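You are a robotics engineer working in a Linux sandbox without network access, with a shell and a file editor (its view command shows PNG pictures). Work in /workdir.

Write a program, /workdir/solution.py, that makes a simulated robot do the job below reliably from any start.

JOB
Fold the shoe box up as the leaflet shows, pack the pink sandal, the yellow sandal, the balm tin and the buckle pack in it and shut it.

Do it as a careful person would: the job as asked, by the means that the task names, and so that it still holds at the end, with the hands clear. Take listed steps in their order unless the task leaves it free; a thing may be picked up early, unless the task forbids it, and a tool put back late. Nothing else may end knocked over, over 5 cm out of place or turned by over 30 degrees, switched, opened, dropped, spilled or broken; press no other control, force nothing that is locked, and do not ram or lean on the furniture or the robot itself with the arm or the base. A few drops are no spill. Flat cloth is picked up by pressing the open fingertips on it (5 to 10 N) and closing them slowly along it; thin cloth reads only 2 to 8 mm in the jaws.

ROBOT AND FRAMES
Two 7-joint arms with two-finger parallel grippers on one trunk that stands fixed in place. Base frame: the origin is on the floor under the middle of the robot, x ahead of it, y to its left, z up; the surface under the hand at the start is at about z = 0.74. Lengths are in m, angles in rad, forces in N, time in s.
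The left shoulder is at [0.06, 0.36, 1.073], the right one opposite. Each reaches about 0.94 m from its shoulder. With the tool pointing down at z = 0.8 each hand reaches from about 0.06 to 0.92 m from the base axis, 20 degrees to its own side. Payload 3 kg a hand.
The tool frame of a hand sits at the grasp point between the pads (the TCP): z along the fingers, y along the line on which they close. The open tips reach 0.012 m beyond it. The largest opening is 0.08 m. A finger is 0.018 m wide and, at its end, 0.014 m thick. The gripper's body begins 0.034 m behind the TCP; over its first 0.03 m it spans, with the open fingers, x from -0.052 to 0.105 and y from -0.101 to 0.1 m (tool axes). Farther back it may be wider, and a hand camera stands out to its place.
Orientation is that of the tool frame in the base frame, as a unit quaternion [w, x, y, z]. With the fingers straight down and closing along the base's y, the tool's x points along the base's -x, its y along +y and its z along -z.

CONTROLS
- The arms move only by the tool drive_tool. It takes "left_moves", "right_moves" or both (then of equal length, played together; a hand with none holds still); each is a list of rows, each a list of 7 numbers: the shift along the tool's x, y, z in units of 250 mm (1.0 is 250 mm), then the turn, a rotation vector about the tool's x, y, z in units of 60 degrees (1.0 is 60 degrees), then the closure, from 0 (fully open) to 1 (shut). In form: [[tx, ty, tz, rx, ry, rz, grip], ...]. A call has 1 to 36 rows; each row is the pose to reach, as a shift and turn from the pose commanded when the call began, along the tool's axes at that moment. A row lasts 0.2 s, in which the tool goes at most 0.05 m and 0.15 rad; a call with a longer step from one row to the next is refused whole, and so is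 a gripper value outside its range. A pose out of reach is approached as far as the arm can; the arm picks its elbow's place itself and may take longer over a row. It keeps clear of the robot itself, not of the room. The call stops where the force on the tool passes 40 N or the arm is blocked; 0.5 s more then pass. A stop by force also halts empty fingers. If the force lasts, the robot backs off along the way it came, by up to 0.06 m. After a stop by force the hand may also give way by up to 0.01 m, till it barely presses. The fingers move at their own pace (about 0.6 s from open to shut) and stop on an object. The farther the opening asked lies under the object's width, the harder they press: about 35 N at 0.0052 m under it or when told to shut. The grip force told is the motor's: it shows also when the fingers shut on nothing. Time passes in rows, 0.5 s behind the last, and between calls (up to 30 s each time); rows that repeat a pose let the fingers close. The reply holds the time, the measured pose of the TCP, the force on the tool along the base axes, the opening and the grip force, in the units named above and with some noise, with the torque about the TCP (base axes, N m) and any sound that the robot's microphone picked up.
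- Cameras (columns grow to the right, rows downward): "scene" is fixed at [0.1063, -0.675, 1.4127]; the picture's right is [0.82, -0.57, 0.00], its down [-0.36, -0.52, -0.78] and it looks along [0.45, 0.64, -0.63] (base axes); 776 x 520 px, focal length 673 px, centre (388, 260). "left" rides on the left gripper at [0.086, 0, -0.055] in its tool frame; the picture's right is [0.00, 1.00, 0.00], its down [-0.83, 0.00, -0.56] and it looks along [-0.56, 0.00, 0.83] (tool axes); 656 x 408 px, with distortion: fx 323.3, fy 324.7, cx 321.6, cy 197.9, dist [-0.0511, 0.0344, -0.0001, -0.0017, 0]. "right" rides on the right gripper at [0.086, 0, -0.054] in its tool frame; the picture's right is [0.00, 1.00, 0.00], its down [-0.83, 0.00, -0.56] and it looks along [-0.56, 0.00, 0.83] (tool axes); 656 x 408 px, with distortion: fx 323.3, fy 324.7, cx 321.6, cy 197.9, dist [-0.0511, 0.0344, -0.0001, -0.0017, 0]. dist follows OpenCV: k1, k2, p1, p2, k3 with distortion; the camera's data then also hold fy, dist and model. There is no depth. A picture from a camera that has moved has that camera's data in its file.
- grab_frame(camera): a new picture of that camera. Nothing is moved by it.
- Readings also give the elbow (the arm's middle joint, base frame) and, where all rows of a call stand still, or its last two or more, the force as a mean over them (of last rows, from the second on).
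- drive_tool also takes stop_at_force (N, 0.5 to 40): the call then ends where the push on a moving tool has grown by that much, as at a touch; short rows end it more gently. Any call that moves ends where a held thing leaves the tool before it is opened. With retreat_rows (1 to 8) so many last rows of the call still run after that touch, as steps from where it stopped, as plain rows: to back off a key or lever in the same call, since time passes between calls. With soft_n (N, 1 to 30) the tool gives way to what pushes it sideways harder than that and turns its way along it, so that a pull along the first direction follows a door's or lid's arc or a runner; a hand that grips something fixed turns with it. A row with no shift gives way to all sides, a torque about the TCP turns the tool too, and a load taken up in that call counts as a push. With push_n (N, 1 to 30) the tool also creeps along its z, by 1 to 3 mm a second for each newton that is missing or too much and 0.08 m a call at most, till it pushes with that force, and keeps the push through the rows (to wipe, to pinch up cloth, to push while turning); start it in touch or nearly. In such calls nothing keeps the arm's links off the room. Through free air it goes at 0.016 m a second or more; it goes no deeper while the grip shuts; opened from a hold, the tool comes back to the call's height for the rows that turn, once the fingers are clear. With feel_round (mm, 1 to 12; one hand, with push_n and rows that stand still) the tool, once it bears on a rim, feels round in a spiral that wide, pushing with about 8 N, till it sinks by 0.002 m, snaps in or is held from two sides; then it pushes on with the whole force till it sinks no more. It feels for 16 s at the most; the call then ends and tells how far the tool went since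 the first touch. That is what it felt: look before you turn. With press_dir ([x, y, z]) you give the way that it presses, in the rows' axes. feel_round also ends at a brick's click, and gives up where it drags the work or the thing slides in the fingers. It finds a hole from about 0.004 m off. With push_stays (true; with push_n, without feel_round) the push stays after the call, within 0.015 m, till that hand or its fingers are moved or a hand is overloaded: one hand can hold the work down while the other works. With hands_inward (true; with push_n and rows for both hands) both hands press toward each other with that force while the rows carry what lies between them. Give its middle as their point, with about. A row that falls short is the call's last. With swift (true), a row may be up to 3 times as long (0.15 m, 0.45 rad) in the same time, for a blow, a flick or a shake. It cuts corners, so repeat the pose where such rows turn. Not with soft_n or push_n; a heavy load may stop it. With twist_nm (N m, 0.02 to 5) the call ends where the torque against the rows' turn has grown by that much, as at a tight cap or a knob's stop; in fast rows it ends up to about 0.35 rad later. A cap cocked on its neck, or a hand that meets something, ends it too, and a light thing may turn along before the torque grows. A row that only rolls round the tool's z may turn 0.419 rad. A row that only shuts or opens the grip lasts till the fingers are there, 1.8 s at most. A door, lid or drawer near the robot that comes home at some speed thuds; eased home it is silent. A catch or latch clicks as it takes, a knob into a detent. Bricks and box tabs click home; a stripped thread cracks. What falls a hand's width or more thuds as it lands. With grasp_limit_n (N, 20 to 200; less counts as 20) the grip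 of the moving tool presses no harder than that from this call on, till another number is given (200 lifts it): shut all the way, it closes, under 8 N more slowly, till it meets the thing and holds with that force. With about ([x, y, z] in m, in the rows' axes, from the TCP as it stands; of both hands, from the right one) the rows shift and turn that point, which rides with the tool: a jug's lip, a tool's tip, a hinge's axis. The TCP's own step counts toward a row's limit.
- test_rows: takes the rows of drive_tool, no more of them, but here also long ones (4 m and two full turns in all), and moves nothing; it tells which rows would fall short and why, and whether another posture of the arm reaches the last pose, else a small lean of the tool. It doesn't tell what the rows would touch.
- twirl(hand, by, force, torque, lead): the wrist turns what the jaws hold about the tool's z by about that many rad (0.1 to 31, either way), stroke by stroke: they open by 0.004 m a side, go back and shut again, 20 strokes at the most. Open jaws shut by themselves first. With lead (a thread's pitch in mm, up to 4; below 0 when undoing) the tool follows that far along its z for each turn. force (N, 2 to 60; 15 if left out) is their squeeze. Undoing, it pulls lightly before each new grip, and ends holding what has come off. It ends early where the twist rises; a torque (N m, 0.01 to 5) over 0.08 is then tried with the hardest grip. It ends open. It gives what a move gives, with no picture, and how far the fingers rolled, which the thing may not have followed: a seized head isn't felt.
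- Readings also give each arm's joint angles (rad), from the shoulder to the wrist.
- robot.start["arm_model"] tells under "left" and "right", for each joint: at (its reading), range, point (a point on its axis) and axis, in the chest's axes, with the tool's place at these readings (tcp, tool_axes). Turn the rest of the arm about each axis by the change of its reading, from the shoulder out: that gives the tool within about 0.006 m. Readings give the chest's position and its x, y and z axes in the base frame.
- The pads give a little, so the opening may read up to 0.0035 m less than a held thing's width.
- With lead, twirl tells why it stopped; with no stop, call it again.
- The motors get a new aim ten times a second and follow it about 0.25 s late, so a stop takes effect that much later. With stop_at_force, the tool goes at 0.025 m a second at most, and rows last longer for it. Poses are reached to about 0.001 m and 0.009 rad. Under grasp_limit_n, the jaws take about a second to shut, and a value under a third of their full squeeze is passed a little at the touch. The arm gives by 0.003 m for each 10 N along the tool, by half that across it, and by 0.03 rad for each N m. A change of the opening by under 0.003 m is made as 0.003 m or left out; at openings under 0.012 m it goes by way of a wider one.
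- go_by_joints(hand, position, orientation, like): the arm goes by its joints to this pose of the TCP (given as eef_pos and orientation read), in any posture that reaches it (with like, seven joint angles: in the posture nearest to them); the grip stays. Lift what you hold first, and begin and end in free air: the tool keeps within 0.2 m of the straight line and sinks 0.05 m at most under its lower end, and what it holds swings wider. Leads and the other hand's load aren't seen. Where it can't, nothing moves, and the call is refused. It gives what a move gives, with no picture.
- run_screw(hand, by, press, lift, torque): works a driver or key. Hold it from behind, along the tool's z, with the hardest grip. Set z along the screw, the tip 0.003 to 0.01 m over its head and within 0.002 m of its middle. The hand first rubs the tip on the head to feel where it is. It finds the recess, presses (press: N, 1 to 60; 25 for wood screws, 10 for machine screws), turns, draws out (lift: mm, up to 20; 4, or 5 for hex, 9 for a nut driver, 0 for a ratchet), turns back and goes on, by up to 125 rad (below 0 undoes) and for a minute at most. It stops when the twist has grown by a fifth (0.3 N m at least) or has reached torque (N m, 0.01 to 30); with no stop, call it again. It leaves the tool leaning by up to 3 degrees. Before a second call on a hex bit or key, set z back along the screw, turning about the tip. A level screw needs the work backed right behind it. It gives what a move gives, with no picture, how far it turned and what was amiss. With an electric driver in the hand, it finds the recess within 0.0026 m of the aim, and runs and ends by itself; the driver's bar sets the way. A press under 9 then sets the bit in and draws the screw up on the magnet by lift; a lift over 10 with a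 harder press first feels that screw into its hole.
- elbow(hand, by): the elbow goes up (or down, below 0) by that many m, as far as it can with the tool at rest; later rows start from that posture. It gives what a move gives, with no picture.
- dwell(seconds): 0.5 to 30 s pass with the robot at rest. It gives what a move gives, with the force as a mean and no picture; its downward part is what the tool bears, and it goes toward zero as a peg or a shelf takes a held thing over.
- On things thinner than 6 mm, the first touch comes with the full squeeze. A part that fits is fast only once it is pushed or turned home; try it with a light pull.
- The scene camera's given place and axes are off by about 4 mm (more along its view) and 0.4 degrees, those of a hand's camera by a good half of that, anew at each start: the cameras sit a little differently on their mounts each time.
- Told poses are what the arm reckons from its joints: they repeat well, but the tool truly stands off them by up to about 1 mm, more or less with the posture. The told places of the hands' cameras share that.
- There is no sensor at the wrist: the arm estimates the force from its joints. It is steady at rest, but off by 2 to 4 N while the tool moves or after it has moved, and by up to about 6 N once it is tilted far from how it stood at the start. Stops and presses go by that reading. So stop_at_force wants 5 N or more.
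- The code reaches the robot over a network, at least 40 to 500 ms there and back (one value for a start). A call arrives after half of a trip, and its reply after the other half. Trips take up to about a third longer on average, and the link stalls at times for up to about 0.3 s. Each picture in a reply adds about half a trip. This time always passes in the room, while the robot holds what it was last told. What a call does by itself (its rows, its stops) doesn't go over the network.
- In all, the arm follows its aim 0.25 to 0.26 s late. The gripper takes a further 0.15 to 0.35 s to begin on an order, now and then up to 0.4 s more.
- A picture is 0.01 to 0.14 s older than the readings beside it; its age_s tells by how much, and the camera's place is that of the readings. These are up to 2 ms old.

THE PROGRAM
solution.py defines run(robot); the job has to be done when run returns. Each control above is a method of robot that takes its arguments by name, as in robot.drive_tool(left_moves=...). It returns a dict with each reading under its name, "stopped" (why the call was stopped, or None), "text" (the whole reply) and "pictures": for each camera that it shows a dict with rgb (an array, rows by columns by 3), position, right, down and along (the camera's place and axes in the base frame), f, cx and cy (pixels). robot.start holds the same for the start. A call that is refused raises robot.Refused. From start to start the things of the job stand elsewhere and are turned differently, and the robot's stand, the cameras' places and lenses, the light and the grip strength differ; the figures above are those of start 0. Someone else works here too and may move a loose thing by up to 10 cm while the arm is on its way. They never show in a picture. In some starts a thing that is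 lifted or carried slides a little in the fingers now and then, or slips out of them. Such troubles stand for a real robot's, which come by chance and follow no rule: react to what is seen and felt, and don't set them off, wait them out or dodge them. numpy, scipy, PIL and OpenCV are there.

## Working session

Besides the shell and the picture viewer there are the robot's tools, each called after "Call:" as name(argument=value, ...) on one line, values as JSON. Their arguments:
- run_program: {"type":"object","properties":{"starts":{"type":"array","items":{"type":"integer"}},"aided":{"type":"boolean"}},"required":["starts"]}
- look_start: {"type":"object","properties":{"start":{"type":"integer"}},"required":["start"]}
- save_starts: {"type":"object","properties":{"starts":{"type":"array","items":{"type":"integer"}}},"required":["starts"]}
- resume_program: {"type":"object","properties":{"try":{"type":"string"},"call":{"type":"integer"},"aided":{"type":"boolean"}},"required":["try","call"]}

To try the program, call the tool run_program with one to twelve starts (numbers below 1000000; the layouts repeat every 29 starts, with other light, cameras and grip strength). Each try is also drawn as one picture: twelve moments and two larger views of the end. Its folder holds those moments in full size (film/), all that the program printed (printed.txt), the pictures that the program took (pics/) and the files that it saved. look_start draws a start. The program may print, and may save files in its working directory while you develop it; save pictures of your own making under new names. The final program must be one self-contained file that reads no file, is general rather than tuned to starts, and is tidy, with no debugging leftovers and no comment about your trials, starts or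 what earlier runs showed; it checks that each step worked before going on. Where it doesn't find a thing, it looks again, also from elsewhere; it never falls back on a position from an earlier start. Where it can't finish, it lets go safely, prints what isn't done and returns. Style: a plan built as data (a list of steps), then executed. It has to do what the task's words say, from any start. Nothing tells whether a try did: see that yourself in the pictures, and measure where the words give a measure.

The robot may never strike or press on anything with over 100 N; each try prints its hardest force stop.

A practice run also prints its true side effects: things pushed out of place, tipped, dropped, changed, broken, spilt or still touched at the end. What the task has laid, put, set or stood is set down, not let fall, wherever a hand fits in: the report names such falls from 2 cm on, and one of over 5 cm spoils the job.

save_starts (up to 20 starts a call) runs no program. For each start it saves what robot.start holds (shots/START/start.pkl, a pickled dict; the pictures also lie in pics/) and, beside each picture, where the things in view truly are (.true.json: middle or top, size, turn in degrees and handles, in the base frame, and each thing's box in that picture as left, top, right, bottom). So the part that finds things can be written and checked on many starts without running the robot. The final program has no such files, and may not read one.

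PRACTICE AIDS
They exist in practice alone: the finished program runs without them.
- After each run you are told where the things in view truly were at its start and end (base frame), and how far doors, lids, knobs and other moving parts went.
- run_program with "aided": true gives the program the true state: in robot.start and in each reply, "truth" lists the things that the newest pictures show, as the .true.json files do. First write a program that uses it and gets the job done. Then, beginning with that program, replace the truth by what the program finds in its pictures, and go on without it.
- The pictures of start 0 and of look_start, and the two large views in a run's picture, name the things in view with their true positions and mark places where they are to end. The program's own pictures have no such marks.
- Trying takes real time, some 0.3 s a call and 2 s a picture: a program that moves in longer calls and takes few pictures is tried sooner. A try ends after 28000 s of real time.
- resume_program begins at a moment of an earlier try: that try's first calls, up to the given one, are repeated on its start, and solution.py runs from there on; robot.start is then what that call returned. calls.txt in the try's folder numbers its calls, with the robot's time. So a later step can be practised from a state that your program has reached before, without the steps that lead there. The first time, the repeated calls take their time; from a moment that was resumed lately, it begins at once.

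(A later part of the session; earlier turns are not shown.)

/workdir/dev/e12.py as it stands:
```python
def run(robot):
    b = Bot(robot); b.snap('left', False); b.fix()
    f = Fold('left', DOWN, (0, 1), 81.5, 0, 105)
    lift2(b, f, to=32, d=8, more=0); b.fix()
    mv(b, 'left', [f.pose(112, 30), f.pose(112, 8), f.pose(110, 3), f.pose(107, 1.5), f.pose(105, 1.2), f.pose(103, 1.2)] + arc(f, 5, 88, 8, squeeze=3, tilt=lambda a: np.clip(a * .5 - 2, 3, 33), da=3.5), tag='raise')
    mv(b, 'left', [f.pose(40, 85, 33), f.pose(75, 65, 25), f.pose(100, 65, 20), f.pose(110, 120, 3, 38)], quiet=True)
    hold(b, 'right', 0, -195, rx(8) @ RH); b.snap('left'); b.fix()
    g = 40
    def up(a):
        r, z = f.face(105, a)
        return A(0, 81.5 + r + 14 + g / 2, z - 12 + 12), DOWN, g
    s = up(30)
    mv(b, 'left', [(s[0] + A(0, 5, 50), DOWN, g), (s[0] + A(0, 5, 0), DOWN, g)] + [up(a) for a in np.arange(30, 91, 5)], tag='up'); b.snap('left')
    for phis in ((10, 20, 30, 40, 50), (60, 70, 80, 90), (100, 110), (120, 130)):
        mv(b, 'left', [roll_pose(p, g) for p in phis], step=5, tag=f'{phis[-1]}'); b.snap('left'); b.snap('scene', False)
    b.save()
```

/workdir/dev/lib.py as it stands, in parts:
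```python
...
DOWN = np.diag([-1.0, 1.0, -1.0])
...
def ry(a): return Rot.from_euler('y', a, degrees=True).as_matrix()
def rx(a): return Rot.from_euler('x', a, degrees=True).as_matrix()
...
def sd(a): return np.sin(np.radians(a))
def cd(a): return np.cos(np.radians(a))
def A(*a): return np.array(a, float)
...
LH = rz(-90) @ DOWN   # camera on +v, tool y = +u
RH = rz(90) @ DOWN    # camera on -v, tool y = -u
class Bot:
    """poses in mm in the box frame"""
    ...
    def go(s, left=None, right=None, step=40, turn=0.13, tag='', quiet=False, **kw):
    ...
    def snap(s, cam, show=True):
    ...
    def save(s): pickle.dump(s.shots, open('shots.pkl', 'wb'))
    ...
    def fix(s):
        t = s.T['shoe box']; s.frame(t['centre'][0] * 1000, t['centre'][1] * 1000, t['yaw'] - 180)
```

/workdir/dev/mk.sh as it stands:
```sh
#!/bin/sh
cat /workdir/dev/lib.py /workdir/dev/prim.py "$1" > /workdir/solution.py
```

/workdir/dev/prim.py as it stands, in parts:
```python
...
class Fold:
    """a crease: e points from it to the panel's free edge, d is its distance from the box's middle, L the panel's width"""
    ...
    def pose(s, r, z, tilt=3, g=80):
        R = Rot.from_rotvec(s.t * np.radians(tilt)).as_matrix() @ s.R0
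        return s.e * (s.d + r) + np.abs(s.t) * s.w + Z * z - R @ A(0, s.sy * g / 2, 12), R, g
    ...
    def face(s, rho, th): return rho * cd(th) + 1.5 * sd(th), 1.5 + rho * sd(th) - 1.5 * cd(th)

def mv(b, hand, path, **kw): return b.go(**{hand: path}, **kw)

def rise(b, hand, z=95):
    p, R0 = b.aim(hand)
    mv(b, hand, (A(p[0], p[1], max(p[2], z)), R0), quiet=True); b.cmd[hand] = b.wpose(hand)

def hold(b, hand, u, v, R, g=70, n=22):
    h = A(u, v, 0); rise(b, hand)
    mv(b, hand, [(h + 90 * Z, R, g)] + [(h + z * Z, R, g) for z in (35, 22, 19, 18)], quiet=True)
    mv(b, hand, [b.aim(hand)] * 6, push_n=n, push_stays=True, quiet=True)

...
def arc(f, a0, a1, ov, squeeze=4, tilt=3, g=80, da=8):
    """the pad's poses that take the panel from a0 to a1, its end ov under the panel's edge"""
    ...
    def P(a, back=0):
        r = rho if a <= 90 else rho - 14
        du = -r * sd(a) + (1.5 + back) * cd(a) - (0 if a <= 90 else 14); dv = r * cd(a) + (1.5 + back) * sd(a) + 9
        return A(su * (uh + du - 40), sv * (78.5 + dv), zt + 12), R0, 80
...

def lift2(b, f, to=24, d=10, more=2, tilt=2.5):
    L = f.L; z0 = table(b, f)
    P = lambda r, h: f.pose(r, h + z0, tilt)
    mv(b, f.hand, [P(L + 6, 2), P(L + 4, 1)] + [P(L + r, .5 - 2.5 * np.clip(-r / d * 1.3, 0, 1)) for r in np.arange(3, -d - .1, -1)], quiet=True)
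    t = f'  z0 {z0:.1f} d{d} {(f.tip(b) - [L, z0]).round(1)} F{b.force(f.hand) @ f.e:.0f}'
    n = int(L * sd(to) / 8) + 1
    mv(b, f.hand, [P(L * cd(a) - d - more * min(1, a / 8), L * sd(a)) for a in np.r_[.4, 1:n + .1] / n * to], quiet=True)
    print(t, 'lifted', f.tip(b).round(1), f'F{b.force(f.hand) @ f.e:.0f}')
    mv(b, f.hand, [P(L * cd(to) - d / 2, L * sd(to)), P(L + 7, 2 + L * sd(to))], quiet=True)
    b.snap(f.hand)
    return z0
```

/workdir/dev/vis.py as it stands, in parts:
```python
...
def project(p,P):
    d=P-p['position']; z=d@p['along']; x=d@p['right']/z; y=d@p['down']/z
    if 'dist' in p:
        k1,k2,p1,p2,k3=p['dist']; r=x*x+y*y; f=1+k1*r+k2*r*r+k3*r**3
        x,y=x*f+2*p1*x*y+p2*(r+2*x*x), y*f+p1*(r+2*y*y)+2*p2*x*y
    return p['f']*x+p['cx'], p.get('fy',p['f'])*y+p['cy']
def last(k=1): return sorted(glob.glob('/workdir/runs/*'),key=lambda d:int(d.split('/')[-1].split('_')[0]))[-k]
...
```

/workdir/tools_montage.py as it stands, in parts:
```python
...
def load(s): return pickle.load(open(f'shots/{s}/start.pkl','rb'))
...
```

Call:
resume_program(try="036_start16", call=81, aided=true)

```text
start 16: the program ran to its end; ended at 198 s after 29 calls; force stops 0; side effects: bx box is still touched; picture: runs/042_start16/film.png
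truly, at the start (base frame, m): shoe box middle [0.522, 0.097, 0.741], turned -175.0 degrees; pink sandal middle [0.419, 0.385, 0.76], turned 167.0 degrees; shoe box inside top [0.522, 0.096, 0.743], turned -175.0 degrees; yellow sandal middle [0.414, -0.405, 0.76], turned -136.0 degrees; balm tin middle [0.75, 0.258, 0.75], turned -134.0 degrees; buckle pack middle [0.554, -0.323, 0.751], turned -135.0 degrees; shoe box inner wall middle [0.509, 0.258, 0.741], turned to -0.0 degrees (shut 90.0, open 0.0); shoe box wall top middle [0.511, 0.231, 0.741], turned to -0.0 degrees (shut 90.0, open 0.0); shoe box front wall middle [0.513, 0.203, 0.741], turned to -0.0 degrees (shut 90.0, open 0.0); shoe box lid flap middle [0.548, -0.206, 0.741], turned to 0.0 degrees (shut 90.0, open 0.0); shoe box right front ear middle [0.383, 0.193, 0.741], turned to -0.0 degrees (shut 90.0, open 0.0); shoe box lid middle [0.54, -0.109, 0.741], turned to 0.0 degrees (shut 90.0, open 0.0); shoe box left front ear middle [0.644, 0.215, 0.741], turned to -0.0 degrees (shut 90.0, open 0.0); shoe box left lid wing middle [0.66, -0.102, 0.741], turned to 0.0 degrees (shut 90.0, open 0.0); shoe box right side middle [0.392, 0.086, 0.741], turned to 0.0 degrees (shut 90.0, open 0.0); shoe box right lid wing middle [0.42, -0.123, 0.741], turned to 0.0 degrees (shut 90.0, open 0.0)
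truly, at the end (base frame, m): shoe box middle [0.53, 0.103, 0.741], turned -175.0 degrees; shoe box inside top [0.53, 0.102, 0.743], turned -175.0 degrees; yellow sandal middle [0.414, -0.405, 0.76], turned -136.0 degrees; buckle pack middle [0.554, -0.323, 0.751], turned -135.0 degrees; shoe box back wall middle [0.539, -0.003, 0.742], turned to 0.0 degrees (shut 90.0, open 0.0); shoe box right back ear middle [0.459, 0.017, 0.765], turned to 86.9 degrees (shut 90.0, open 0.0); shoe box left back ear middle [0.615, 0.032, 0.766], turned to 88.9 degrees (shut 90.0, open 0.0); shoe box inner wall middle [0.515, 0.264, 0.743], turned to 1.2 degrees (shut 90.0, open 0.0); shoe box wall top middle [0.518, 0.237, 0.742], turned to 1.1 degrees (shut 90.0, open 0.0); shoe box front wall middle [0.52, 0.209, 0.742], turned to 0.3 degrees (shut 90.0, open 0.0); shoe box left front ear middle [0.599, 0.192, 0.766], turned to 82.2 degrees (shut 90.0, open 0.0); shoe box right side middle [0.424, 0.094, 0.766], turned to 91.7 degrees (shut 90.0, open 0.0); shoe box right front ear middle [0.446, 0.177, 0.765], turned to 84.1 degrees (shut 90.0, open 0.0); shoe box left side middle [0.635, 0.113, 0.766], turned to 90.5 degrees (shut 90.0, open 0.0); shoe box lid middle [0.548, -0.103, 0.742], turned to -0.0 degrees (shut 90.0, open 0.0); shoe box right lid wing middle [0.428, -0.117, 0.742], turned to 0.1 degrees (shut 90.0, open 0.0)
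truly, parts that move: shoe box inner wall turns from 90 (shut) to 0 (open) degrees: -0 at the start, -0 to 1.5 on the way, 1.2 at the end; shoe box wall top turns from 90 (shut) to 0 (open) degrees: -0 at the start, -0 to 1.9 on the way, 1.1 at the end; shoe box front wall turns from 90 (shut) to 0 (open) degrees: -0 at the start, -0 to 3.2 on the way, 0.3 at the end; shoe box lid flap turns from 90 (shut) to 0 (open) degrees: 0 at the start, 0 to 0 on the way, 0 at the end; shoe box right front ear turns from 90 (shut) to 0 (open) degrees: -0 at the start, -0 to 84.1 on the way, 84.1 at the end; shoe box lid turns from 90 (shut) to 0 (open) degrees: 0 at the start, -0.1 to 0 on the way, -0 at the end; shoe box left front ear turns from 90 (shut) to 0 (open) degrees: -0 at the start, -0 to 82.2 on the way, 82.2 at the end; shoe box left lid wing turns from 90 (shut) to 0 (open) degrees: 0 at the start, 0 to 0 on the way, 0 at the end
-0.2377390174421521
0 [0. 0. 0.] tip [103.3   0.1] tip-corner [-1.7  0.1] [-1.1 18.1  6.2]
2 [1.4 1.8 2. ] tip [102.6   2.9] tip-corner [-1.4 -0.2] [ 0.5 13.9 -0.4]
5 [3.2 5.1 6.6] tip [102.    8.8] tip-corner [-1.8 -0.2] [ 1.  13.1  0.1]
9 [0.3 1.4 2.6] tip [95.7 16.3] tip-corner [-8.3 13.7] [0.5 0.6 0.7]
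13 [0.3 1.4 2.6] tip [94.4 23.9] tip-corner [-9.6 21.2] [ 1.  -0.3 -0.3]
17 [0.3 1.4 2.6] tip [92.7 30.6] tip-corner [-12.3  27.9] [-0.2  0.9  0.2]
21 [0.3 1.4 2.6] tip [89.9 37.5] tip-corner [-15.   34.8] [-0.4  1.2 -1.7]
25 [0.3 1.4 2.6] tip [86.5 44.6] tip-corner [-18.4  41.9] [-1.6  1.4 -2.2]
29 [0.3 1.4 2.6] tip [84. 51.] tip-corner [-20.9  48.3] [-1.3  1.  -3.1]
33 [0.3 1.4 2.6] tip [80.1 56.9] tip-corner [-24.8  54.2] [-1.4 -0.1 -1.3]
38 [0.3 1.4 2.6] tip [74.7 64.6] tip-corner [-30.3  61.9] [-0.6  0.7 -2.9]
44 [0.3 1.4 2.6] tip [67.4 73.2] tip-corner [-37.6  70.5] [-0.9  1.4 -1.8]
50 [0.3 1.4 2.6] tip [59.  80.6] tip-corner [-45.9  77.9] [-1.3  2.7 -2.3]
```

```bash
cd /workdir
python3 - <<'E'
s=open('dev/prim.py').read()
s=s.replace("def lift2(b, f, to=24, d=10, more=2, tilt=2.5):","def lift2(b, f, to=24, d=10, more=2, tilt=2.5, rest=4):")
s=s.replace("""    mv(b, f.hand, [P(L * cd(to) - d / 2, L * sd(to)), P(L + 7, 2 + L * sd(to))], quiet=True)
    b.snap(f.hand)
    return z0""","""    mv(b, f.hand, [P(L * cd(a) - d * .8, L * sd(a)) for a in np.linspace(to, rest, 5)[1:]] + [P(L - d / 3, L * sd(rest)), P(L + 7, L * sd(rest))], quiet=True)
    b.snap(f.hand)
    return z0""")
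open('dev/prim.py','w').write(s)
s=open('dev/e12.py').read()
s=s.replace("81.5, 0, 105)","81.5, 0, 103.5)").replace("f.face(105, a)","f.face(103.5, a)")
s=s.replace("lift2(b, f, to=32, d=8, more=0)","z0 = lift2(b, f, to=15, d=7, more=1, rest=3)")
s=s.replace("[f.pose(112, 30), f.pose(112, 8), f.pose(110, 3), f.pose(107, 1.5), f.pose(105, 1.2), f.pose(103, 1.2)] + arc(f, 5, 88, 8, squeeze=3,","[f.pose(r, z0 + z) for r, z in ((110, 3), (108, 1), (106, .3), (104, 0), (102, 0), (100, 0))] + arc(f, 5, 88, 8, squeeze=4,")
open('dev/e12.py','w').write(s)
E
dev/mk.sh dev/e12.py
```

```text
(no output)
```

Call:
resume_program(try="036_start16", call=81, aided=true)

```text
start 16: the program ran to its end; ended at 216 s after 26 calls; force stops 0; side effects: bx box inner is still touched; bx box lid is still touched; picture: runs/043_start16/film.png
truly, at the start (base frame, m): shoe box middle [0.522, 0.097, 0.741], turned -175.0 degrees; pink sandal middle [0.419, 0.385, 0.76], turned 167.0 degrees; shoe box inside top [0.522, 0.096, 0.743], turned -175.0 degrees; yellow sandal middle [0.414, -0.405, 0.76], turned -136.0 degrees; balm tin middle [0.75, 0.258, 0.75], turned -134.0 degrees; buckle pack middle [0.554, -0.323, 0.751], turned -135.0 degrees; shoe box inner wall middle [0.509, 0.258, 0.741], turned to -0.0 degrees (shut 90.0, open 0.0); shoe box wall top middle [0.511, 0.231, 0.741], turned to -0.0 degrees (shut 90.0, open 0.0); shoe box front wall middle [0.513, 0.203, 0.741], turned to -0.0 degrees (shut 90.0, open 0.0); shoe box lid flap middle [0.548, -0.206, 0.741], turned to 0.0 degrees (shut 90.0, open 0.0); shoe box right front ear middle [0.383, 0.193, 0.741], turned to -0.0 degrees (shut 90.0, open 0.0); shoe box lid middle [0.54, -0.109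, 0.741], turned to 0.0 degrees (shut 90.0, open 0.0); shoe box left front ear middle [0.644, 0.215, 0.741], turned to -0.0 degrees (shut 90.0, open 0.0); shoe box left lid wing middle [0.66, -0.102, 0.741], turned to 0.0 degrees (shut 90.0, open 0.0); shoe box right side middle [0.392, 0.086, 0.741], turned to 0.0 degrees (shut 90.0, open 0.0); shoe box right lid wing middle [0.42, -0.123, 0.741], turned to 0.0 degrees (shut 90.0, open 0.0)
truly, at the end (base frame, m): shoe box middle [0.529, 0.103, 0.741], turned -175.0 degrees; shoe box inside top [0.529, 0.101, 0.743], turned -175.0 degrees; yellow sandal middle [0.414, -0.405, 0.76], turned -136.0 degrees; buckle pack middle [0.554, -0.323, 0.751], turned -135.0 degrees; shoe box wall top middle [0.522, 0.18, 0.79], turned to 98.3 degrees (shut 90.0, open 0.0); shoe box inner wall middle [0.524, 0.155, 0.779], turned to 15.7 degrees (shut 90.0, open 0.0); shoe box lid middle [0.547, -0.103, 0.741], turned to 0.0 degrees (shut 90.0, open 0.0); shoe box front wall middle [0.522, 0.184, 0.766], turned to 90.5 degrees (shut 90.0, open 0.0); shoe box back wall middle [0.538, -0.003, 0.741], turned to -0.0 degrees (shut 90.0, open 0.0); shoe box lid flap middle [0.555, -0.2, 0.741], turned to 0.0 degrees (shut 90.0, open 0.0); shoe box left lid wing middle [0.668, -0.096, 0.742], turned to 0.1 degrees (shut 90.0, open 0.0); shoe box right lid wing middle [0.427, -0.117, 0.742], turned to 0.1 degrees (shut 90.0, open 0.0); shoe box left side middle [0.635, 0.112, 0.766], turned to 90.1 degrees (shut 90.0, open 0.0); shoe box left back ear middle [0.614, 0.031, 0.766], turned to 88.8 degrees (shut 90.0, open 0.0); shoe box right back ear middle [0.457, 0.017, 0.766], turned to 86.8 degrees (shut 90.0, open 0.0); box leaflet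 middle [0.835, -0.062, 0.873], turned -88.0 degrees
truly, parts that move: shoe box inner wall turns from 90 (shut) to 0 (open) degrees: -0 at the start, -0 to 15.7 on the way, 15.7 at the end; shoe box wall top turns from 90 (shut) to 0 (open) degrees: -0 at the start, -0 to 98.3 on the way, 98.3 at the end; shoe box front wall turns from 90 (shut) to 0 (open) degrees: -0 at the start, -0 to 90.9 on the way, 90.5 at the end; shoe box lid flap turns from 90 (shut) to 0 (open) degrees: 0 at the start, 0 to 0 on the way, 0 at the end; shoe box right front ear turns from 90 (shut) to 0 (open) degrees: -0 at the start, -0 to 89.2 on the way, 89.2 at the end; shoe box lid turns from 90 (shut) to 0 (open) degrees: 0 at the start, -0.1 to 0 on the way, 0 at the end; shoe box left front ear turns from 90 (shut) to 0 (open) degrees: -0 at the start, -0 to 98.1 on the way, 90 at the end; shoe box left lid wing turns from 90 (shut) to 0 (open) degrees: 0 at the start, 0 to 0.1 on the way, 0.1 at the end
  z0 0.2 d7 [-0.3  0.5] F17 lifted [96.3 28.6] F15
6   [left] box [-0. -1.  1.] yaw -175.0 tilt 0 iw=1.3 wt=1.2 fw=0.7 rbe=86.9 lfe=82.2 rfe=84.1 rs=91.6 ls=90.5
7 raise l [  0.2  59.5 128.9] e[0.2 0.2 0.2] F[-1.1  3.9 -2. ] g79.9 | r z16.5 F[-3.6 -5.2 23.2]
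12   [left] box [0. 1. 2.] yaw -175.0 tilt 0 iw=1.4 wt=1.4 fw=37.7 rbe=86.9 lbe=88.9
13 up l [ -0.1 116.8 105.5] e[-0.1 -0.2  0.5] F[-1.6  1.7 -0.8] g40.3 | r z15.7 F[-6.9 -4.2 20.7]
14   [left] box [0. 0. 2.] yaw -175.0 tilt 0 iw=4.2 wt=5 fw=86.5 lfe=89.1 rbe=86.9
15 50 l [  0.1  79.4 100.3] e[0.1 1.  0.9] F[-2.5  4.7  0.9] g39.9 | r z15.7 F[-6.4 -4.5 20.5]
16   [left] box [0. 0. 7.] yaw -175.0 tilt 4 iw=12.8 wt=37.1 fw=90.7 bw=4 lfe=92.6 rbe=86.8 lbe=88.8
18 90 l [ 0.9 65.1 70.7] e[0.9 0.4 1.9] F[-1.9  3.6  3.6] g40.3 | r z15.7 F[-7.  -4.4 21.3]
19   [left] box [0. 0. 1.] yaw -175.0 tilt 0 iw=12.2 wt=70.6 fw=90.9 lfe=98.1 ls=85.8 rbe=86.8
21 110 l [ 0.8 64.7 60.7] e[ 0.8 -0.7  3.8] F[-2.8  1.4  7.1] g40.3 | r z15.7 F[-6.4 -4.3 20.7]
22   [left] box [0. 0. 1.] yaw -175.0 tilt 0 wt=81.7 iw=14.7 fw=90.8 lfe=98 ls=88.5 lbe=88.8 rbe=86.8
24 130 l [ 1.  67.3 49.7] e[ 1.  -2.6  3.7] F[-0.9 -1.4  6.5] g40.9 | r z15.7 F[-6.6 -4.  20.7]
25   [left] box [0. 0. 1.] yaw -175.0 tilt 0 wt=98.3 iw=15.7 fw=90.5 lfe=90 ls=90.1 lbe=88.8 rbe=86.8
```

```bash
cd /workdir; cat > dev/e14.py <<'E'
def run(robot):
    b = Bot(robot); b.snap('left', False); b.fix(); b.g['left'] = 40
    for v, z, g in ((66, 42, 40), (66, 34, 40), (70, 34, 30), (74, 34, 22), (77, 34, 15), (78, 34, 0)):
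        mv(b, 'left', [(A(0, v, z), DOWN, g)] * 2, step=4, tag=f'{g}'); b.snap('left')
    mv(b, 'left', [(A(0, 78, 34), DOWN, 30)] * 2, tag='open'); b.snap('left')
    mv(b, 'left', [(A(0, 78, 130), DOWN, 30)], tag='up'); b.snap('left')
    b.go(left=(A(-30, 40, 200), ry(20) @ DOWN, 80), quiet=True); b.snap('left')
    b.save()
E
dev/mk.sh dev/e14.py; tail -1 runs/043_start16/calls.txt
```

```text
107 216.3 s grab_frame
```

Call:
resume_program(try="043_start16", call=107, aided=true)

```text
start 16: the program ran to its end; ended at 232 s after 19 calls; force stops 0; side effects: bx box lid is still touched; picture: runs/044_start16/film.png
truly, at the start (base frame, m): shoe box middle [0.522, 0.097, 0.741], turned -175.0 degrees; pink sandal middle [0.419, 0.385, 0.76], turned 167.0 degrees; shoe box inside top [0.522, 0.096, 0.743], turned -175.0 degrees; yellow sandal middle [0.414, -0.405, 0.76], turned -136.0 degrees; balm tin middle [0.75, 0.258, 0.75], turned -134.0 degrees; buckle pack middle [0.554, -0.323, 0.751], turned -135.0 degrees; shoe box inner wall middle [0.509, 0.258, 0.741], turned to -0.0 degrees (shut 90.0, open 0.0); shoe box wall top middle [0.511, 0.231, 0.741], turned to -0.0 degrees (shut 90.0, open 0.0); shoe box front wall middle [0.513, 0.203, 0.741], turned to -0.0 degrees (shut 90.0, open 0.0); shoe box lid flap middle [0.548, -0.206, 0.741], turned to 0.0 degrees (shut 90.0, open 0.0); shoe box right front ear middle [0.383, 0.193, 0.741], turned to -0.0 degrees (shut 90.0, open 0.0); shoe box lid middle [0.54, -0.109, 0.741], turned to 0.0 degrees (shut 90.0, open 0.0); shoe box left front ear middle [0.644, 0.215, 0.741], turned to -0.0 degrees (shut 90.0, open 0.0); shoe box left lid wing middle [0.66, -0.102, 0.741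], turned to 0.0 degrees (shut 90.0, open 0.0); shoe box right side middle [0.392, 0.086, 0.741], turned to 0.0 degrees (shut 90.0, open 0.0); shoe box right lid wing middle [0.42, -0.123, 0.741], turned to 0.0 degrees (shut 90.0, open 0.0)
truly, at the end (base frame, m): shoe box middle [0.529, 0.105, 0.742], turned -175.0 degrees; pink sandal middle [0.419, 0.385, 0.76], turned 167.0 degrees; shoe box inside top [0.529, 0.104, 0.743], turned -175.0 degrees; yellow sandal middle [0.414, -0.405, 0.76], turned -136.0 degrees; buckle pack middle [0.554, -0.323, 0.751], turned -135.0 degrees; shoe box lid middle [0.547, -0.101, 0.741], turned to 0.1 degrees (shut 90.0, open 0.0); shoe box back wall middle [0.538, -0.001, 0.742], turned to -0.1 degrees (shut 90.0, open 0.0); shoe box lid flap middle [0.556, -0.197, 0.741], turned to 0.0 degrees (shut 90.0, open 0.0); shoe box left lid wing middle [0.668, -0.094, 0.742], turned to 0.1 degrees (shut 90.0, open 0.0); shoe box right lid wing middle [0.427, -0.115, 0.742], turned to 0.1 degrees (shut 90.0, open 0.0); shoe box left back ear middle [0.615, 0.034, 0.766], turned to 88.8 degrees (shut 90.0, open 0.0); shoe box right back ear middle [0.457, 0.019, 0.766], turned to 86.8 degrees (shut 90.0, open 0.0); shoe box inner wall middle [0.521, 0.194, 0.799], turned to 39.4 degrees (shut 90.0, open 0.0); shoe box wall top middle [0.519, 0.215, 0.783], turned to 56.7 degrees (shut 90.0, open 0.0); shoe box right front ear middle [0.445, 0.177, 0.766], turned to 87.5 degrees (shut 90.0, open 0.0); shoe box front wall middle [0.52, 0.202, 0.761], turned to 52.0 degrees (shut 90.0, open 0.0)
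truly, parts that move: shoe box inner wall turns from 90 (shut) to 0 (open) degrees: -0 at the start, -0 to 73.7 on the way, 39.4 at the end; shoe box wall top turns from 90 (shut) to 0 (open) degrees: -0 at the start, -0 to 98.5 on the way, 56.7 at the end; shoe box front wall turns from 90 (shut) to 0 (open) degrees: -0 at the start, -0 to 90.9 on the way, 52 at the end; shoe box lid flap turns from 90 (shut) to 0 (open) degrees: 0 at the start, 0 to 0 on the way, 0 at the end; shoe box right front ear turns from 90 (shut) to 0 (open) degrees: -0 at the start, -0 to 98.9 on the way, 87.5 at the end; shoe box lid turns from 90 (shut) to 0 (open) degrees: 0 at the start, -0.1 to 0.1 on the way, 0.1 at the end; shoe box left front ear turns from 90 (shut) to 0 (open) degrees: -0 at the start, -0 to 98.1 on the way, 87.3 at the end; shoe box left lid wing turns from 90 (shut) to 0 (open) degrees: 0 at the start, 0 to 0.1 on the way, 0.1 at the end
2 40 l [ 1.  67.1 42.4] e[1.  1.1 0.4] F[0.7 1.3 5.2] g40.6 | r z15.7 F[-6.7 -4.2 20.9]
3   [left] box [0. 0. 1.] yaw -175.0 tilt 0 wt=98.5 iw=26.6 fw=90.5 lfe=90.1 ls=90.1 lbe=88.8 rbe=86.8
4 40 l [-0.2 66.7 33.7] e[-0.2  0.7 -0.3] F[ 0.3 -0.1  4.9] g40.9 | r z15.7 F[-6.7 -4.2 21. ]
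5   [left] box [0. 0. 1.] yaw -175.0 tilt 0 iw=36.5 fw=90.5 wt=98.3 lfe=90 ls=90.1 lbe=88.8 rbe=86.8
6 30 l [-0.3 69.1 32.1] e[-0.3 -0.9 -1.9] F[ 0.6 -4.2  2.4] g30.7 | r z15.6 F[-5.6 -3.1 20.7]
7   [left] box [0. 1. 2.] yaw -175.0 tilt 0 iw=46.6 fw=90.2 wt=98 lfe=89.7 ls=90.2 lbe=88.8 rbe=86.8
8 22 l [-0.8 73.9 31.4] e[-0.8 -0.1 -2.6] F[ 0.3 -4.2  0.3] g22.8 | r z15.8 F[-5.4 -3.3 22.7]
9   [left] box [0. 1. 2.] yaw -175.0 tilt 0 iw=59.1 fw=89.6 wt=97.5 lfe=89.6 ls=90.2 lbe=88.8 rbe=86.8
10 15 l [-0.3 76.2 32.2] e[-0.3 -0.8 -1.8] F[-0.3 -7.6  0.9] g20.1 | r z15.8 F[-4.  -2.3 22.3]
11   [left] box [0. 2. 2.] yaw -175.0 tilt 0 iw=67.5 fw=88.8 wt=93.1 lfe=89.5 ls=90.1 lbe=88.8 rbe=86.8
12 0 l [-0.1 77.  32.7] e[-0.1 -1.  -1.3] F[-0.1 -6.1  1. ] g18.8 | r z16.0 F[-4.1 -2.3 22.6]
13   [left] box [0. 2. 2.] yaw -175.0 tilt 0 iw=73.7 fw=88.7 wt=88.9 lfe=89.5 ls=90.1 lbe=88.8 rbe=86.8
14 open l [-0.6 75.8 33.8] e[-0.6 -2.2 -0.2] F[-0.1 -1.6  1.1] g30.0 | r z16.0 F[-3.9 -2.2 22.3]
15   [left] box [0. 2. 2.] yaw -175.0 tilt 0 iw=67 fw=87.8 wt=84.5 lfe=89.5 ls=90.1 lbe=88.8 rbe=86.8
16 up l [  0.2  79.4 125.8] e[ 0.2  1.4 -4.2] F[-1.2  0.7  1.1] g29.7 | r z16.0 F[-4.2 -2.  22.5]
17   [left] box [0. 2. 2.] yaw -175.0 tilt 0 iw=39.4 wt=56.7 fw=52 lfe=87.3 lbe=88.8 rbe=86.8
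19   [left] box [0. 2. 2.] yaw -175.0 tilt 0 lbe=88.8 rbe=86.8 iw=39.4 wt=56.7 rfe=87.5 fw=52
```

```bash
cd /workdir; cat > dev/e14.py <<'E'
def run(robot):
    b = Bot(robot); b.snap('left', False); b.fix(); b.g['left'] = 40
    for v, z, g in ((65, 20, 40), (73, 20, 24), (76, 20, 0)):
        mv(b, 'left', [(A(0, v, z), DOWN, g)] * 2, step=4, tag=f'{g}'); b.snap('left')
    for t in (4, 8, 12, 16, 8, 0):
        R = rx(-t) @ DOWN; gap = b.last['left_finger_gap'] * 1000
        mv(b, 'left', [(A(0, 83, 8) - R @ A(0, gap / 2, 12), R, 0)] * 2, step=4, tag=f't{t}'); b.snap('left')
    mv(b, 'left', [(A(0, 78, 20), DOWN, 0), (A(0, 78, 20), DOWN, 30)], tag='open'); b.snap('left')
    mv(b, 'left', [(A(0, 78, 130), DOWN, 30)], tag='up'); b.snap('left')
    b.save()
E
dev/mk.sh dev/e14.py
```

```text
(no output)
```

Call:
resume_program(try="043_start16", call=107, aided=true)

```text
start 16: the program ran to its end; ended at 236 s after 23 calls; force stops 0; side effects: bx box lid is still touched; picture: runs/045_start16/film.png
truly, at the start (base frame, m): shoe box middle [0.522, 0.097, 0.741], turned -175.0 degrees; pink sandal middle [0.419, 0.385, 0.76], turned 167.0 degrees; shoe box inside top [0.522, 0.096, 0.743], turned -175.0 degrees; yellow sandal middle [0.414, -0.405, 0.76], turned -136.0 degrees; balm tin middle [0.75, 0.258, 0.75], turned -134.0 degrees; buckle pack middle [0.554, -0.323, 0.751], turned -135.0 degrees; shoe box inner wall middle [0.509, 0.258, 0.741], turned to -0.0 degrees (shut 90.0, open 0.0); shoe box wall top middle [0.511, 0.231, 0.741], turned to -0.0 degrees (shut 90.0, open 0.0); shoe box front wall middle [0.513, 0.203, 0.741], turned to -0.0 degrees (shut 90.0, open 0.0); shoe box lid flap middle [0.548, -0.206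, 0.741], turned to 0.0 degrees (shut 90.0, open 0.0); shoe box right front ear middle [0.383, 0.193, 0.741], turned to -0.0 degrees (shut 90.0, open 0.0); shoe box lid middle [0.54, -0.109, 0.741], turned to 0.0 degrees (shut 90.0, open 0.0); shoe box left front ear middle [0.644, 0.215, 0.741], turned to -0.0 degrees (shut 90.0, open 0.0); shoe box left lid wing middle [0.66, -0.102, 0.741], turned to 0.0 degrees (shut 90.0, open 0.0); shoe box right side middle [0.392, 0.086, 0.741], turned to 0.0 degrees (shut 90.0, open 0.0); shoe box right lid wing middle [0.42, -0.123, 0.741], turned to 0.0 degrees (shut 90.0, open 0.0)
truly, at the end (base frame, m): shoe box middle [0.528, 0.105, 0.742], turned -175.0 degrees; pink sandal middle [0.419, 0.385, 0.76], turned 167.0 degrees; shoe box inside top [0.528, 0.104, 0.743], turned -175.0 degrees; yellow sandal middle [0.414, -0.405, 0.76], turned -136.0 degrees; balm tin middle [0.75, 0.258, 0.75], turned -134.0 degrees; buckle pack middle [0.554, -0.323, 0.751], turned -135.0 degrees; shoe box lid middle [0.548, -0.101, 0.741], turned to 0.0 degrees (shut 90.0, open 0.0); shoe box wall top middle [0.521, 0.184, 0.791], turned to 84.4 degrees (shut 90.0, open 0.0); shoe box back wall middle [0.538, 0.0, 0.741], turned to -0.0 degrees (shut 90.0, open 0.0); shoe box inner wall middle [0.521, 0.18, 0.767], turned to 94.7 degrees (shut 90.0, open 0.0); shoe box front wall middle [0.52, 0.187, 0.766], turned to 89.4 degrees (shut 90.0, open 0.0); shoe box lid flap middle [0.557, -0.197, 0.741], turned to 0.0 degrees (shut 90.0, open 0.0); shoe box left lid wing middle [0.668, -0.093, 0.742], turned to 0.1 degrees (shut 90.0, open 0.0); shoe box right lid wing middle [0.428, -0.116, 0.742], turned to 0.1 degrees (shut 90.0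, open 0.0); shoe box left back ear middle [0.614, 0.034, 0.766], turned to 88.8 degrees (shut 90.0, open 0.0); shoe box right back ear middle [0.457, 0.019, 0.766], turned to 86.8 degrees (shut 90.0, open 0.0)
truly, parts that move: shoe box inner wall turns from 90 (shut) to 0 (open) degrees: -0 at the start, -0 to 109.2 on the way, 94.7 at the end; shoe box wall top turns from 90 (shut) to 0 (open) degrees: -0 at the start, -0 to 98.3 on the way, 84.4 at the end; shoe box front wall turns from 90 (shut) to 0 (open) degrees: -0 at the start, -0 to 90.5 on the way, 89.4 at the end; shoe box lid flap turns from 90 (shut) to 0 (open) degrees: 0 at the start, 0 to 0 on the way, 0 at the end; shoe box right front ear turns from 90 (shut) to 0 (open) degrees: -0 at the start, -0 to -0 on the way, -0 at the end; shoe box lid turns from 90 (shut) to 0 (open) degrees: 0 at the start, 0 to 4.7 on the way, 0 at the end; shoe box left front ear turns from 90 (shut) to 0 (open) degrees: -0 at the start, -0 to -0 on the way, -0 at the end; shoe box left lid wing turns from 90 (shut) to 0 (open) degrees: 0 at the start, 0 to 0.1 on the way, 0.1 at the end
2 40 l [ 0.2 65.9 18.7] e[ 0.2  0.9 -1.3] F[ 0.2 -0.8  1.9] g41.3 | r z15.7 F[-6.9 -4.1 21. ]
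3   [left] box [0. 0. 1.] yaw -175.0 tilt 0 iw=44 fw=90.4 wt=97.7 lbe=88.8 rbe=86.8
4 24 l [-0.5 74.3 17.1] e[-0.5  1.3 -2.9] F[ 0.3 -3.1  0.6] g26.4 | r z15.7 F[-7.8 -0.1 22.1]
5   [left] box [-1.  3.  2.] yaw -175.0 tilt 1 iw=62.8 fw=88.7 l=1.9 wt=96.4 bw=-2.4 lbe=88.8 rbe=86.8
6 0 l [-0.1 75.1 17.2] e[-0.1 -0.9 -2.8] F[-1.5 -6.3  1.2] g24.1 | r z15.7 F[-7.6  0.2 22.1]
7   [left] box [-1.  3.  2.] yaw -175.0 tilt 0 iw=71.1 fw=88.7 l=0.7 wt=90.7 bw=-0.9 lbe=88.8 rbe=86.8
8 t4 l [-0.2 76.3 18.4] e[-0.2  4.5 -2.4] F[0.3 4.4 0.3] g21.8 | r z15.7 F[-7.9 -0.2 22.2]
9   [left] box [-1.  3.  2.] yaw -175.0 tilt 0 iw=77.5 fw=88.6 l=1.2 wt=86.4 bw=-1.5 lbe=88.8 rbe=86.8
10 t8 l [-0.3 78.7 18.7] e[-0.3  4.9 -2.7] F[-0.5  5.4 -0.7] g18.2 | r z15.7 F[-7.9 -0.9 22.5]
11   [left] box [-1.  3.  2.] yaw -175.0 tilt 0 fw=88.7 iw=88.3 l=1.6 wt=79.4 bw=-2.1 ls=90.1 lbe=88.8 rbe=86.8
12 t12 l [-0.7 80.5 19.2] e[-0.7  3.9 -2.4] F[-0.4  4.5  0.1] g15.5 | r z15.7 F[-7.4 -1.1 22.1]
13   [left] box [-1.  3.  3.] yaw -175.0 tilt 1 fw=89.1 iw=98.4 l=2.9 wt=73.4 bw=-3.7 ls=90.1 lbe=88.8 rbe=86.8
14 t16 l [-0.6 82.1 18.9] e[-0.6  3.2 -2.8] F[-2.4  3.9  0.1] g12.9 | r z16.1 F[-7.2 -1.3 22.4]
15   [left] box [-1.  2.  3.] yaw -175.0 tilt 1 fw=89.9 iw=109.2 l=4.7 wt=70.9 bw=-6.1 ls=90.1 lbe=88.8 rbe=86.8
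   ! heard: click, click
16 t8 l [-0.4 81.7 18.4] e[-0.4  3.5 -2.4] F[ 0.7  4.3 -1. ] g10.6 | r z16.1 F[-7.2 -1.  22.5]
17   [left] box [-1.  2.  3.] yaw -175.0 tilt 1 fw=89.6 iw=99.5 l=3.4 wt=80.9 bw=-4.4 ls=90.1 lbe=88.8 rbe=86.8
18 t0 l [-0.3 81.2 18.1] e[-0.3  3.5 -1.9] F[-2.5  7.1  0.4] g9.2 | r z16.1 F[-7.2 -1.4 22.7]
19   [left] box [-1.  2.  2.] yaw -175.0 tilt 0 fw=90.4 iw=96.4 wt=84.1 lbe=88.8 rbe=86.8
20 open l [-1.3 80.4 18.4] e[-1.3  2.4 -1.6] F[-1.1  2.6  2.2] g30.4 | r z16.1 F[-7.1 -1.3 22.5]
21   [left] box [-1.  2.  1.] yaw -175.0 tilt 0 fw=89.5 iw=94.7 wt=84.4 lbe=88.8 rbe=86.8
22 up l [ -0.6  79.8 127. ] e[-0.6  1.8 -3. ] F[-0.2  0.8 -1.1] g30.4 | r z16.1 F[-7.2 -1.4 22.6]
23   [left] box [-1.  2.  2.] yaw -175.0 tilt 0 wt=84.4 iw=94.7 fw=89.4 lbe=88.8 rbe=86.8
```

```bash
cd /workdir
cp dev/e14.py dev/roll2.py; tail -1 runs/045_start16/calls.txt
cat > dev/e15.py <<'E'
def run(robot):
    b = Bot(robot); b.snap('left', False); b.fix()
    rise(b, 'right'); b.go(left=(A(0, 60, 150), LH, 70), right=(A(0, -280, 120), RH, 80), quiet=True)
    for s in (-1, 1):
        hold(b, 'left', 0, -150, rx(-10) @ LH); b.snap('right', False); b.fix()
        f = Fold('right', RH, (s, 0), 102, -250, 42)
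        z0 = lift2(b, f, to=24, d=9, rest=8); b.fix()
        mv(b, 'right', [f.pose(r, z0 + z) for r, z in ((48, 3), (46, 1), (44, .3), (42, 0), (40, 0))] + arc(f, 9, 60, 7, squeeze=6), quiet=True)
        mv(b, 'right', [f.pose(38, 30), f.pose(45, 70)], quiet=True); b.snap('right')
    hold(b, 'left', 0, -20, LH); b.snap('right')
    for s in (1, -1):
        b.fix(); f = Fold('right', RH, (s, 0), 102, -220, 42)
        mv(b, 'right', [f.pose(46, 70), f.pose(46, 9)] + arc(f, 24, 166, 9, squeeze=0), tag='over')
        b.r.dwell(seconds=10); b.snap('right')
        mv(b, 'right', arc(f, 166, 75, 9, squeeze=0, da=15) + [f.pose(20, 70)], quiet=True)
        b.snap('right')
    b.snap('scene')
    b.save()
E
dev/mk.sh dev/e15.py
```

```text
130 236.1 s grab_frame
```

Call:
resume_program(try="045_start16", call=130, aided=true)

```text
start 16: the program ran to its end; ended at 322 s after 42 calls; force stops 1, the hardest at 40 N; side effects: bx box is still touched; picture: runs/046_start16/film.png
truly, at the start (base frame, m): shoe box middle [0.522, 0.097, 0.741], turned -175.0 degrees; pink sandal middle [0.419, 0.385, 0.76], turned 167.0 degrees; shoe box inside top [0.522, 0.096, 0.743], turned -175.0 degrees; yellow sandal middle [0.414, -0.405, 0.76], turned -136.0 degrees; balm tin middle [0.75, 0.258, 0.75], turned -134.0 degrees; buckle pack middle [0.554, -0.323, 0.751], turned -135.0 degrees; shoe box inner wall middle [0.509, 0.258, 0.741], turned to -0.0 degrees (shut 90.0, open 0.0); shoe box wall top middle [0.511, 0.231, 0.741], turned to -0.0 degrees (shut 90.0, open 0.0); shoe box front wall middle [0.513, 0.203, 0.741], turned to -0.0 degrees (shut 90.0, open 0.0); shoe box lid flap middle [0.548, -0.206, 0.741], turned to 0.0 degrees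 (shut 90.0, open 0.0); shoe box right front ear middle [0.383, 0.193, 0.741], turned to -0.0 degrees (shut 90.0, open 0.0); shoe box lid middle [0.54, -0.109, 0.741], turned to 0.0 degrees (shut 90.0, open 0.0); shoe box left front ear middle [0.644, 0.215, 0.741], turned to -0.0 degrees (shut 90.0, open 0.0); shoe box left lid wing middle [0.66, -0.102, 0.741], turned to 0.0 degrees (shut 90.0, open 0.0); shoe box right side middle [0.392, 0.086, 0.741], turned to 0.0 degrees (shut 90.0, open 0.0); shoe box right lid wing middle [0.42, -0.123, 0.741], turned to 0.0 degrees (shut 90.0, open 0.0)
truly, at the end (base frame, m): shoe box middle [0.535, 0.102, 0.741], turned -172.0 degrees; pink sandal middle [0.419, 0.385, 0.76], turned 167.0 degrees; shoe box inside top [0.535, 0.1, 0.743], turned -172.0 degrees; yellow sandal middle [0.414, -0.405, 0.76], turned -136.0 degrees; balm tin middle [0.75, 0.258, 0.75], turned -134.0 degrees; buckle pack middle [0.554, -0.323, 0.751], turned -135.0 degrees; shoe box right lid wing middle [0.446, -0.123, 0.748], turned to 21.3 degrees (shut 90.0, open 0.0); shoe box back wall middle [0.55, -0.003, 0.741], turned to -0.0 degrees (shut 90.0, open 0.0); shoe box inner wall middle [0.524, 0.176, 0.767], turned to 94.7 degrees (shut 90.0, open 0.0); shoe box right back ear middle [0.468, 0.012, 0.766], turned to 86.7 degrees (shut 90.0, open 0.0); shoe box left back ear middle [0.624, 0.035, 0.766], turned to 88.7 degrees (shut 90.0, open 0.0); shoe box front wall middle [0.523, 0.183, 0.766], turned to 89.4 degrees (shut 90.0, open 0.0); shoe box wall top middle [0.524, 0.18, 0.791], turned to 84.4 degrees (shut 90.0, open 0.0); shoe box right side middle [0.429, 0.087, 0.766], turned to 90.2 degrees (shut 90.0, open 0.0); shoe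 box left side middle [0.64, 0.117, 0.766], turned to 90.1 degrees (shut 90.0, open 0.0); shoe box lid middle [0.564, -0.103, 0.741], turned to 0.0 degrees (shut 90.0, open 0.0)
truly, parts that move: shoe box inner wall turns from 90 (shut) to 0 (open) degrees: -0 at the start, -0 to 109.2 on the way, 94.7 at the end; shoe box wall top turns from 90 (shut) to 0 (open) degrees: -0 at the start, -0 to 98.3 on the way, 84.4 at the end; shoe box front wall turns from 90 (shut) to 0 (open) degrees: -0 at the start, -0 to 90.5 on the way, 89.4 at the end; shoe box lid flap turns from 90 (shut) to 0 (open) degrees: 0 at the start, 0 to 0 on the way, 0 at the end; shoe box right front ear turns from 90 (shut) to 0 (open) degrees: -0 at the start, -0 to -0 on the way, -0 at the end; shoe box lid turns from 90 (shut) to 0 (open) degrees: 0 at the start, 0 to 4.7 on the way, 0 at the end; shoe box left front ear turns from 90 (shut) to 0 (open) degrees: -0 at the start, -0 to -0 on the way, -0 at the end; shoe box left lid wing turns from 90 (shut) to 0 (open) degrees: 0 at the start, 0 to 0.1 on the way, 0.1 at the end
  z0 0.6 d9 [-4.6  0. ] F11 lifted [27.5 18.7] F0
12   [right] box [ 2. -1.  2.] yaw -174.0 tilt 0 rlw=3.8 rbe=86.8 lbe=88.8 ls=90.1 iw=94.7 wt=84.4
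15   [right] box [0. 0. 2.] yaw -174.0 tilt 0 rlw=22.1 rbe=86.8 lbe=88.8 rs=90.2 ls=90.1 iw=94.7
  z0 0.7 d9 [-7.4  2.4] F5 lifted [26.7 18.8] F-0
24   [right] box [0. 0. 2.] yaw -174.0 tilt 0 lbe=88.8 rbe=86.8 rlw=22.1 ls=90.1 iw=94.7
27   [right] box [ 2. -1.  2.] yaw -174.0 tilt 0 lbe=88.8 rbe=86.8 rlw=22.1 ls=90.1 iw=94.7
   ! left hand out of reach, approached as far as the arm can: row 2 (row 2: the arm would meet the other arm; short by 0.009 m and 0.0 rad)
31   [right] box [ 1. -1.  1.] yaw -174.0 tilt 0 iw=94.7 rbe=86.8 lbe=88.8 fw=89.4 wt=84.4 ls=90.1
32 over l z14.7 F[-4.1  3.1 21.3] | r [  30.5 -219.5   25.6] e[-0.5  0.5  0.6] F[ 1.1 -0.3 -0.1] g79.9
33   [right] box [ 1. -0.  1.] yaw -174.0 tilt 0 iw=94.7 rbe=86.8 lbe=88.8 fw=89.4 wt=84.4 ls=90.1
35   [right] box [ 1. -0.  1.] yaw -174.0 tilt 0 iw=94.7 rbe=86.8 lbe=88.8 fw=89.4 wt=84.4 rs=90.2 ls=90.1
   ! stopped in row 13 (left hand): the force on the tool passed its limit at 40 N (the readings are from after the stop); the commanded pose is now the measured one
36 over l z15.2 F[-1.5  0.5  0.9] | r [ -92.9 -220.5   36.7] e[0. 0. 0.] F[-0.8 -0.8  0. ] g79.9
37   [right] box [3. 1. 2.] yaw -172.0 tilt 0 rlw=22.5 rbe=86.7 iw=94.7 lbe=88.7 fw=89.4 wt=84.4 ls=90.1
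39   [right] box [3. 1. 1.] yaw -172.0 tilt 0 rlw=21.3 iw=94.7 rbe=86.7 lbe=88.7 fw=89.4 wt=84.4 rs=90.2 ls=90.1
40   [scene] box [3. 1. 1.] yaw -172.0 tilt 0 rlw=21.3 iw=94.7 rbe=86.7 lbe=88.7 fw=89.4 wt=84.4 rs=90.2 ls=90.1
```

```bash
cd /workdir; cat tmp/rect.py | head -30; ls runs/00*/shots.pkl; python3 - <<'E'
import pickle,cv2,numpy as np,sys,json
sys.path.insert(0,'dev')
from vis import project
best=[]
for s in range(29):
    st=pickle.load(open(f'shots/{s}/start.pkl','rb'))
    t=json.load(open(f'shots/{s}/pics/000_scene.true.json')); t=t['things'] if isinstance(t,dict) else t
    b=[x for x in t if x['name']=='shoe box'][0]
    a=np.radians(b['yaw']-180); c=np.array(b['centre'][:2]+[.743])
    for cam,p in st['pictures'].items():
        if cam=='scene': continue
        P=np.array([[u,v,0] for u in(-145,145) for v in(-130,-330)])/1000
        R=np.array([[np.cos(a),-np.sin(a),0],[np.sin(a),np.cos(a),0],[0,0,1]])
        x,y=project({k:np.array(v) if isinstance(v,list) else v for k,v in p.items()},c+P@R.T)
        n=((x>0)&(x<656)&(y>0)&(y<408)).sum()
        if n>=3: print(s,cam,n,np.round(p['position'],2))
E
```

```text
import pickle, cv2, numpy as np
s=pickle.load(open('runs/004_start0/shots.pkl','rb'))
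def project(p,P):
    d=P-p['position']; z=d@p['along']; x=d@p['right']/z; y=d@p['down']/z
    if 'dist' in p:
        k1,k2,p1,p2,k3=p['dist']; r=x*x+y*y; f=1+k1*r+k2*r*r+k3*r**3
        x,y=x*f+2*p1*x*y+p2*(r+2*x*x), y*f+p1*(r+2*y*y)+2*p2*x*y
    return p['f']*x+p['cx'], p.get('fy',p['f'])*y+p['cy']
a=np.radians(-11.3); B=np.array([[np.cos(a),-np.sin(a),0],[np.sin(a),np.cos(a),0],[0,0,1]])
sc=3400
U,V=np.meshgrid(np.arange(0.18,-0.18,-1/sc),np.arange(0.21,-0.35,-1/sc),indexing='ij')
P=np.stack([U,V,0*U],-1)@B.T+np.array([0.447,0.064,0.742])
best=np.full(U.shape,9.); out=np.zeros(U.shape+(3,),np.uint8)
for i,p in enumerate(s[7:]):
    u,v=project(p,P); ok=(u>0)&(u<655)&(v>0)&(v<290)
    d=np.linalg.norm(P-p['position'],axis=-1); ok&=d<best
    im=cv2.remap(p['rgb'],u.astype('f4'),v.astype('f4'),cv2.INTER_CUBIC)
    out[ok]=im[ok]; best[ok]=d[ok]
out=out[:,:,::-1].copy()
for v in range(-340,210,20):
    x=int((0.21-v/1000)*sc); cv2.line(out,(x,0),(x,12),(0,255,255)); cv2.putText(out,str(v),(x-15,28),0,0.45,(0,255,255))
for u in range(-160,180,20):
    y=int((0.18-u/1000)*sc); cv2.line(out,(0,y),(12,y),(0,255,255)); cv2.putText(out,str(u),(14,y+5),0,0.45,(0,255,255))
cv2.imwrite('tmp/a.png',out)
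ims=[cv2.rotate(p['rgb'][:,:,::-1],cv2.ROTATE_180) for p in s]
def z(im): 
    im=cv2.resize(im,None,fx=2.6,fy=2.6,interpolation=cv2.INTER_CUBIC); return (255*(im/255.)**0.6).astype('u1')
cv2.imwrite('tmp/b.png',np.vstack([z(ims[2][130:295,130:656]),z(np.hstack([ims[6][130:300,140:546],ims[5][130:300,360:480]])),z(ims[4][130:300,0:526])]))
runs/004_start0/shots.pkl
runs/005_start6/shots.pkl
runs/006_start6/shots.pkl
runs/007_start6/shots.pkl
runs/008_start6/shots.pkl
4 right 4 [ 0.38 -0.28  1.07]
7 left 3 [0.42 0.25 1.1 ]
13 right 4 [ 0.41 -0.17  1.12]
19 right 4 [ 0.48 -0.31  1.11]
22 right 4 [ 0.49 -0.18  1.07]
27 right 3 [ 0.43 -0.2   1.09]
```

```bash
cd /workdir; python3 tmp/rect.py; python3 -c "
import cv2
a=cv2.imread('tmp/a.png'); a=(255*(a/255.)**0.6).astype('u1'); cv2.imwrite('tmp/a.png',cv2.resize(a,None,fx=.75,fy=.75,interpolation=cv2.INTER_AREA))"
```

```text
(no output)
```

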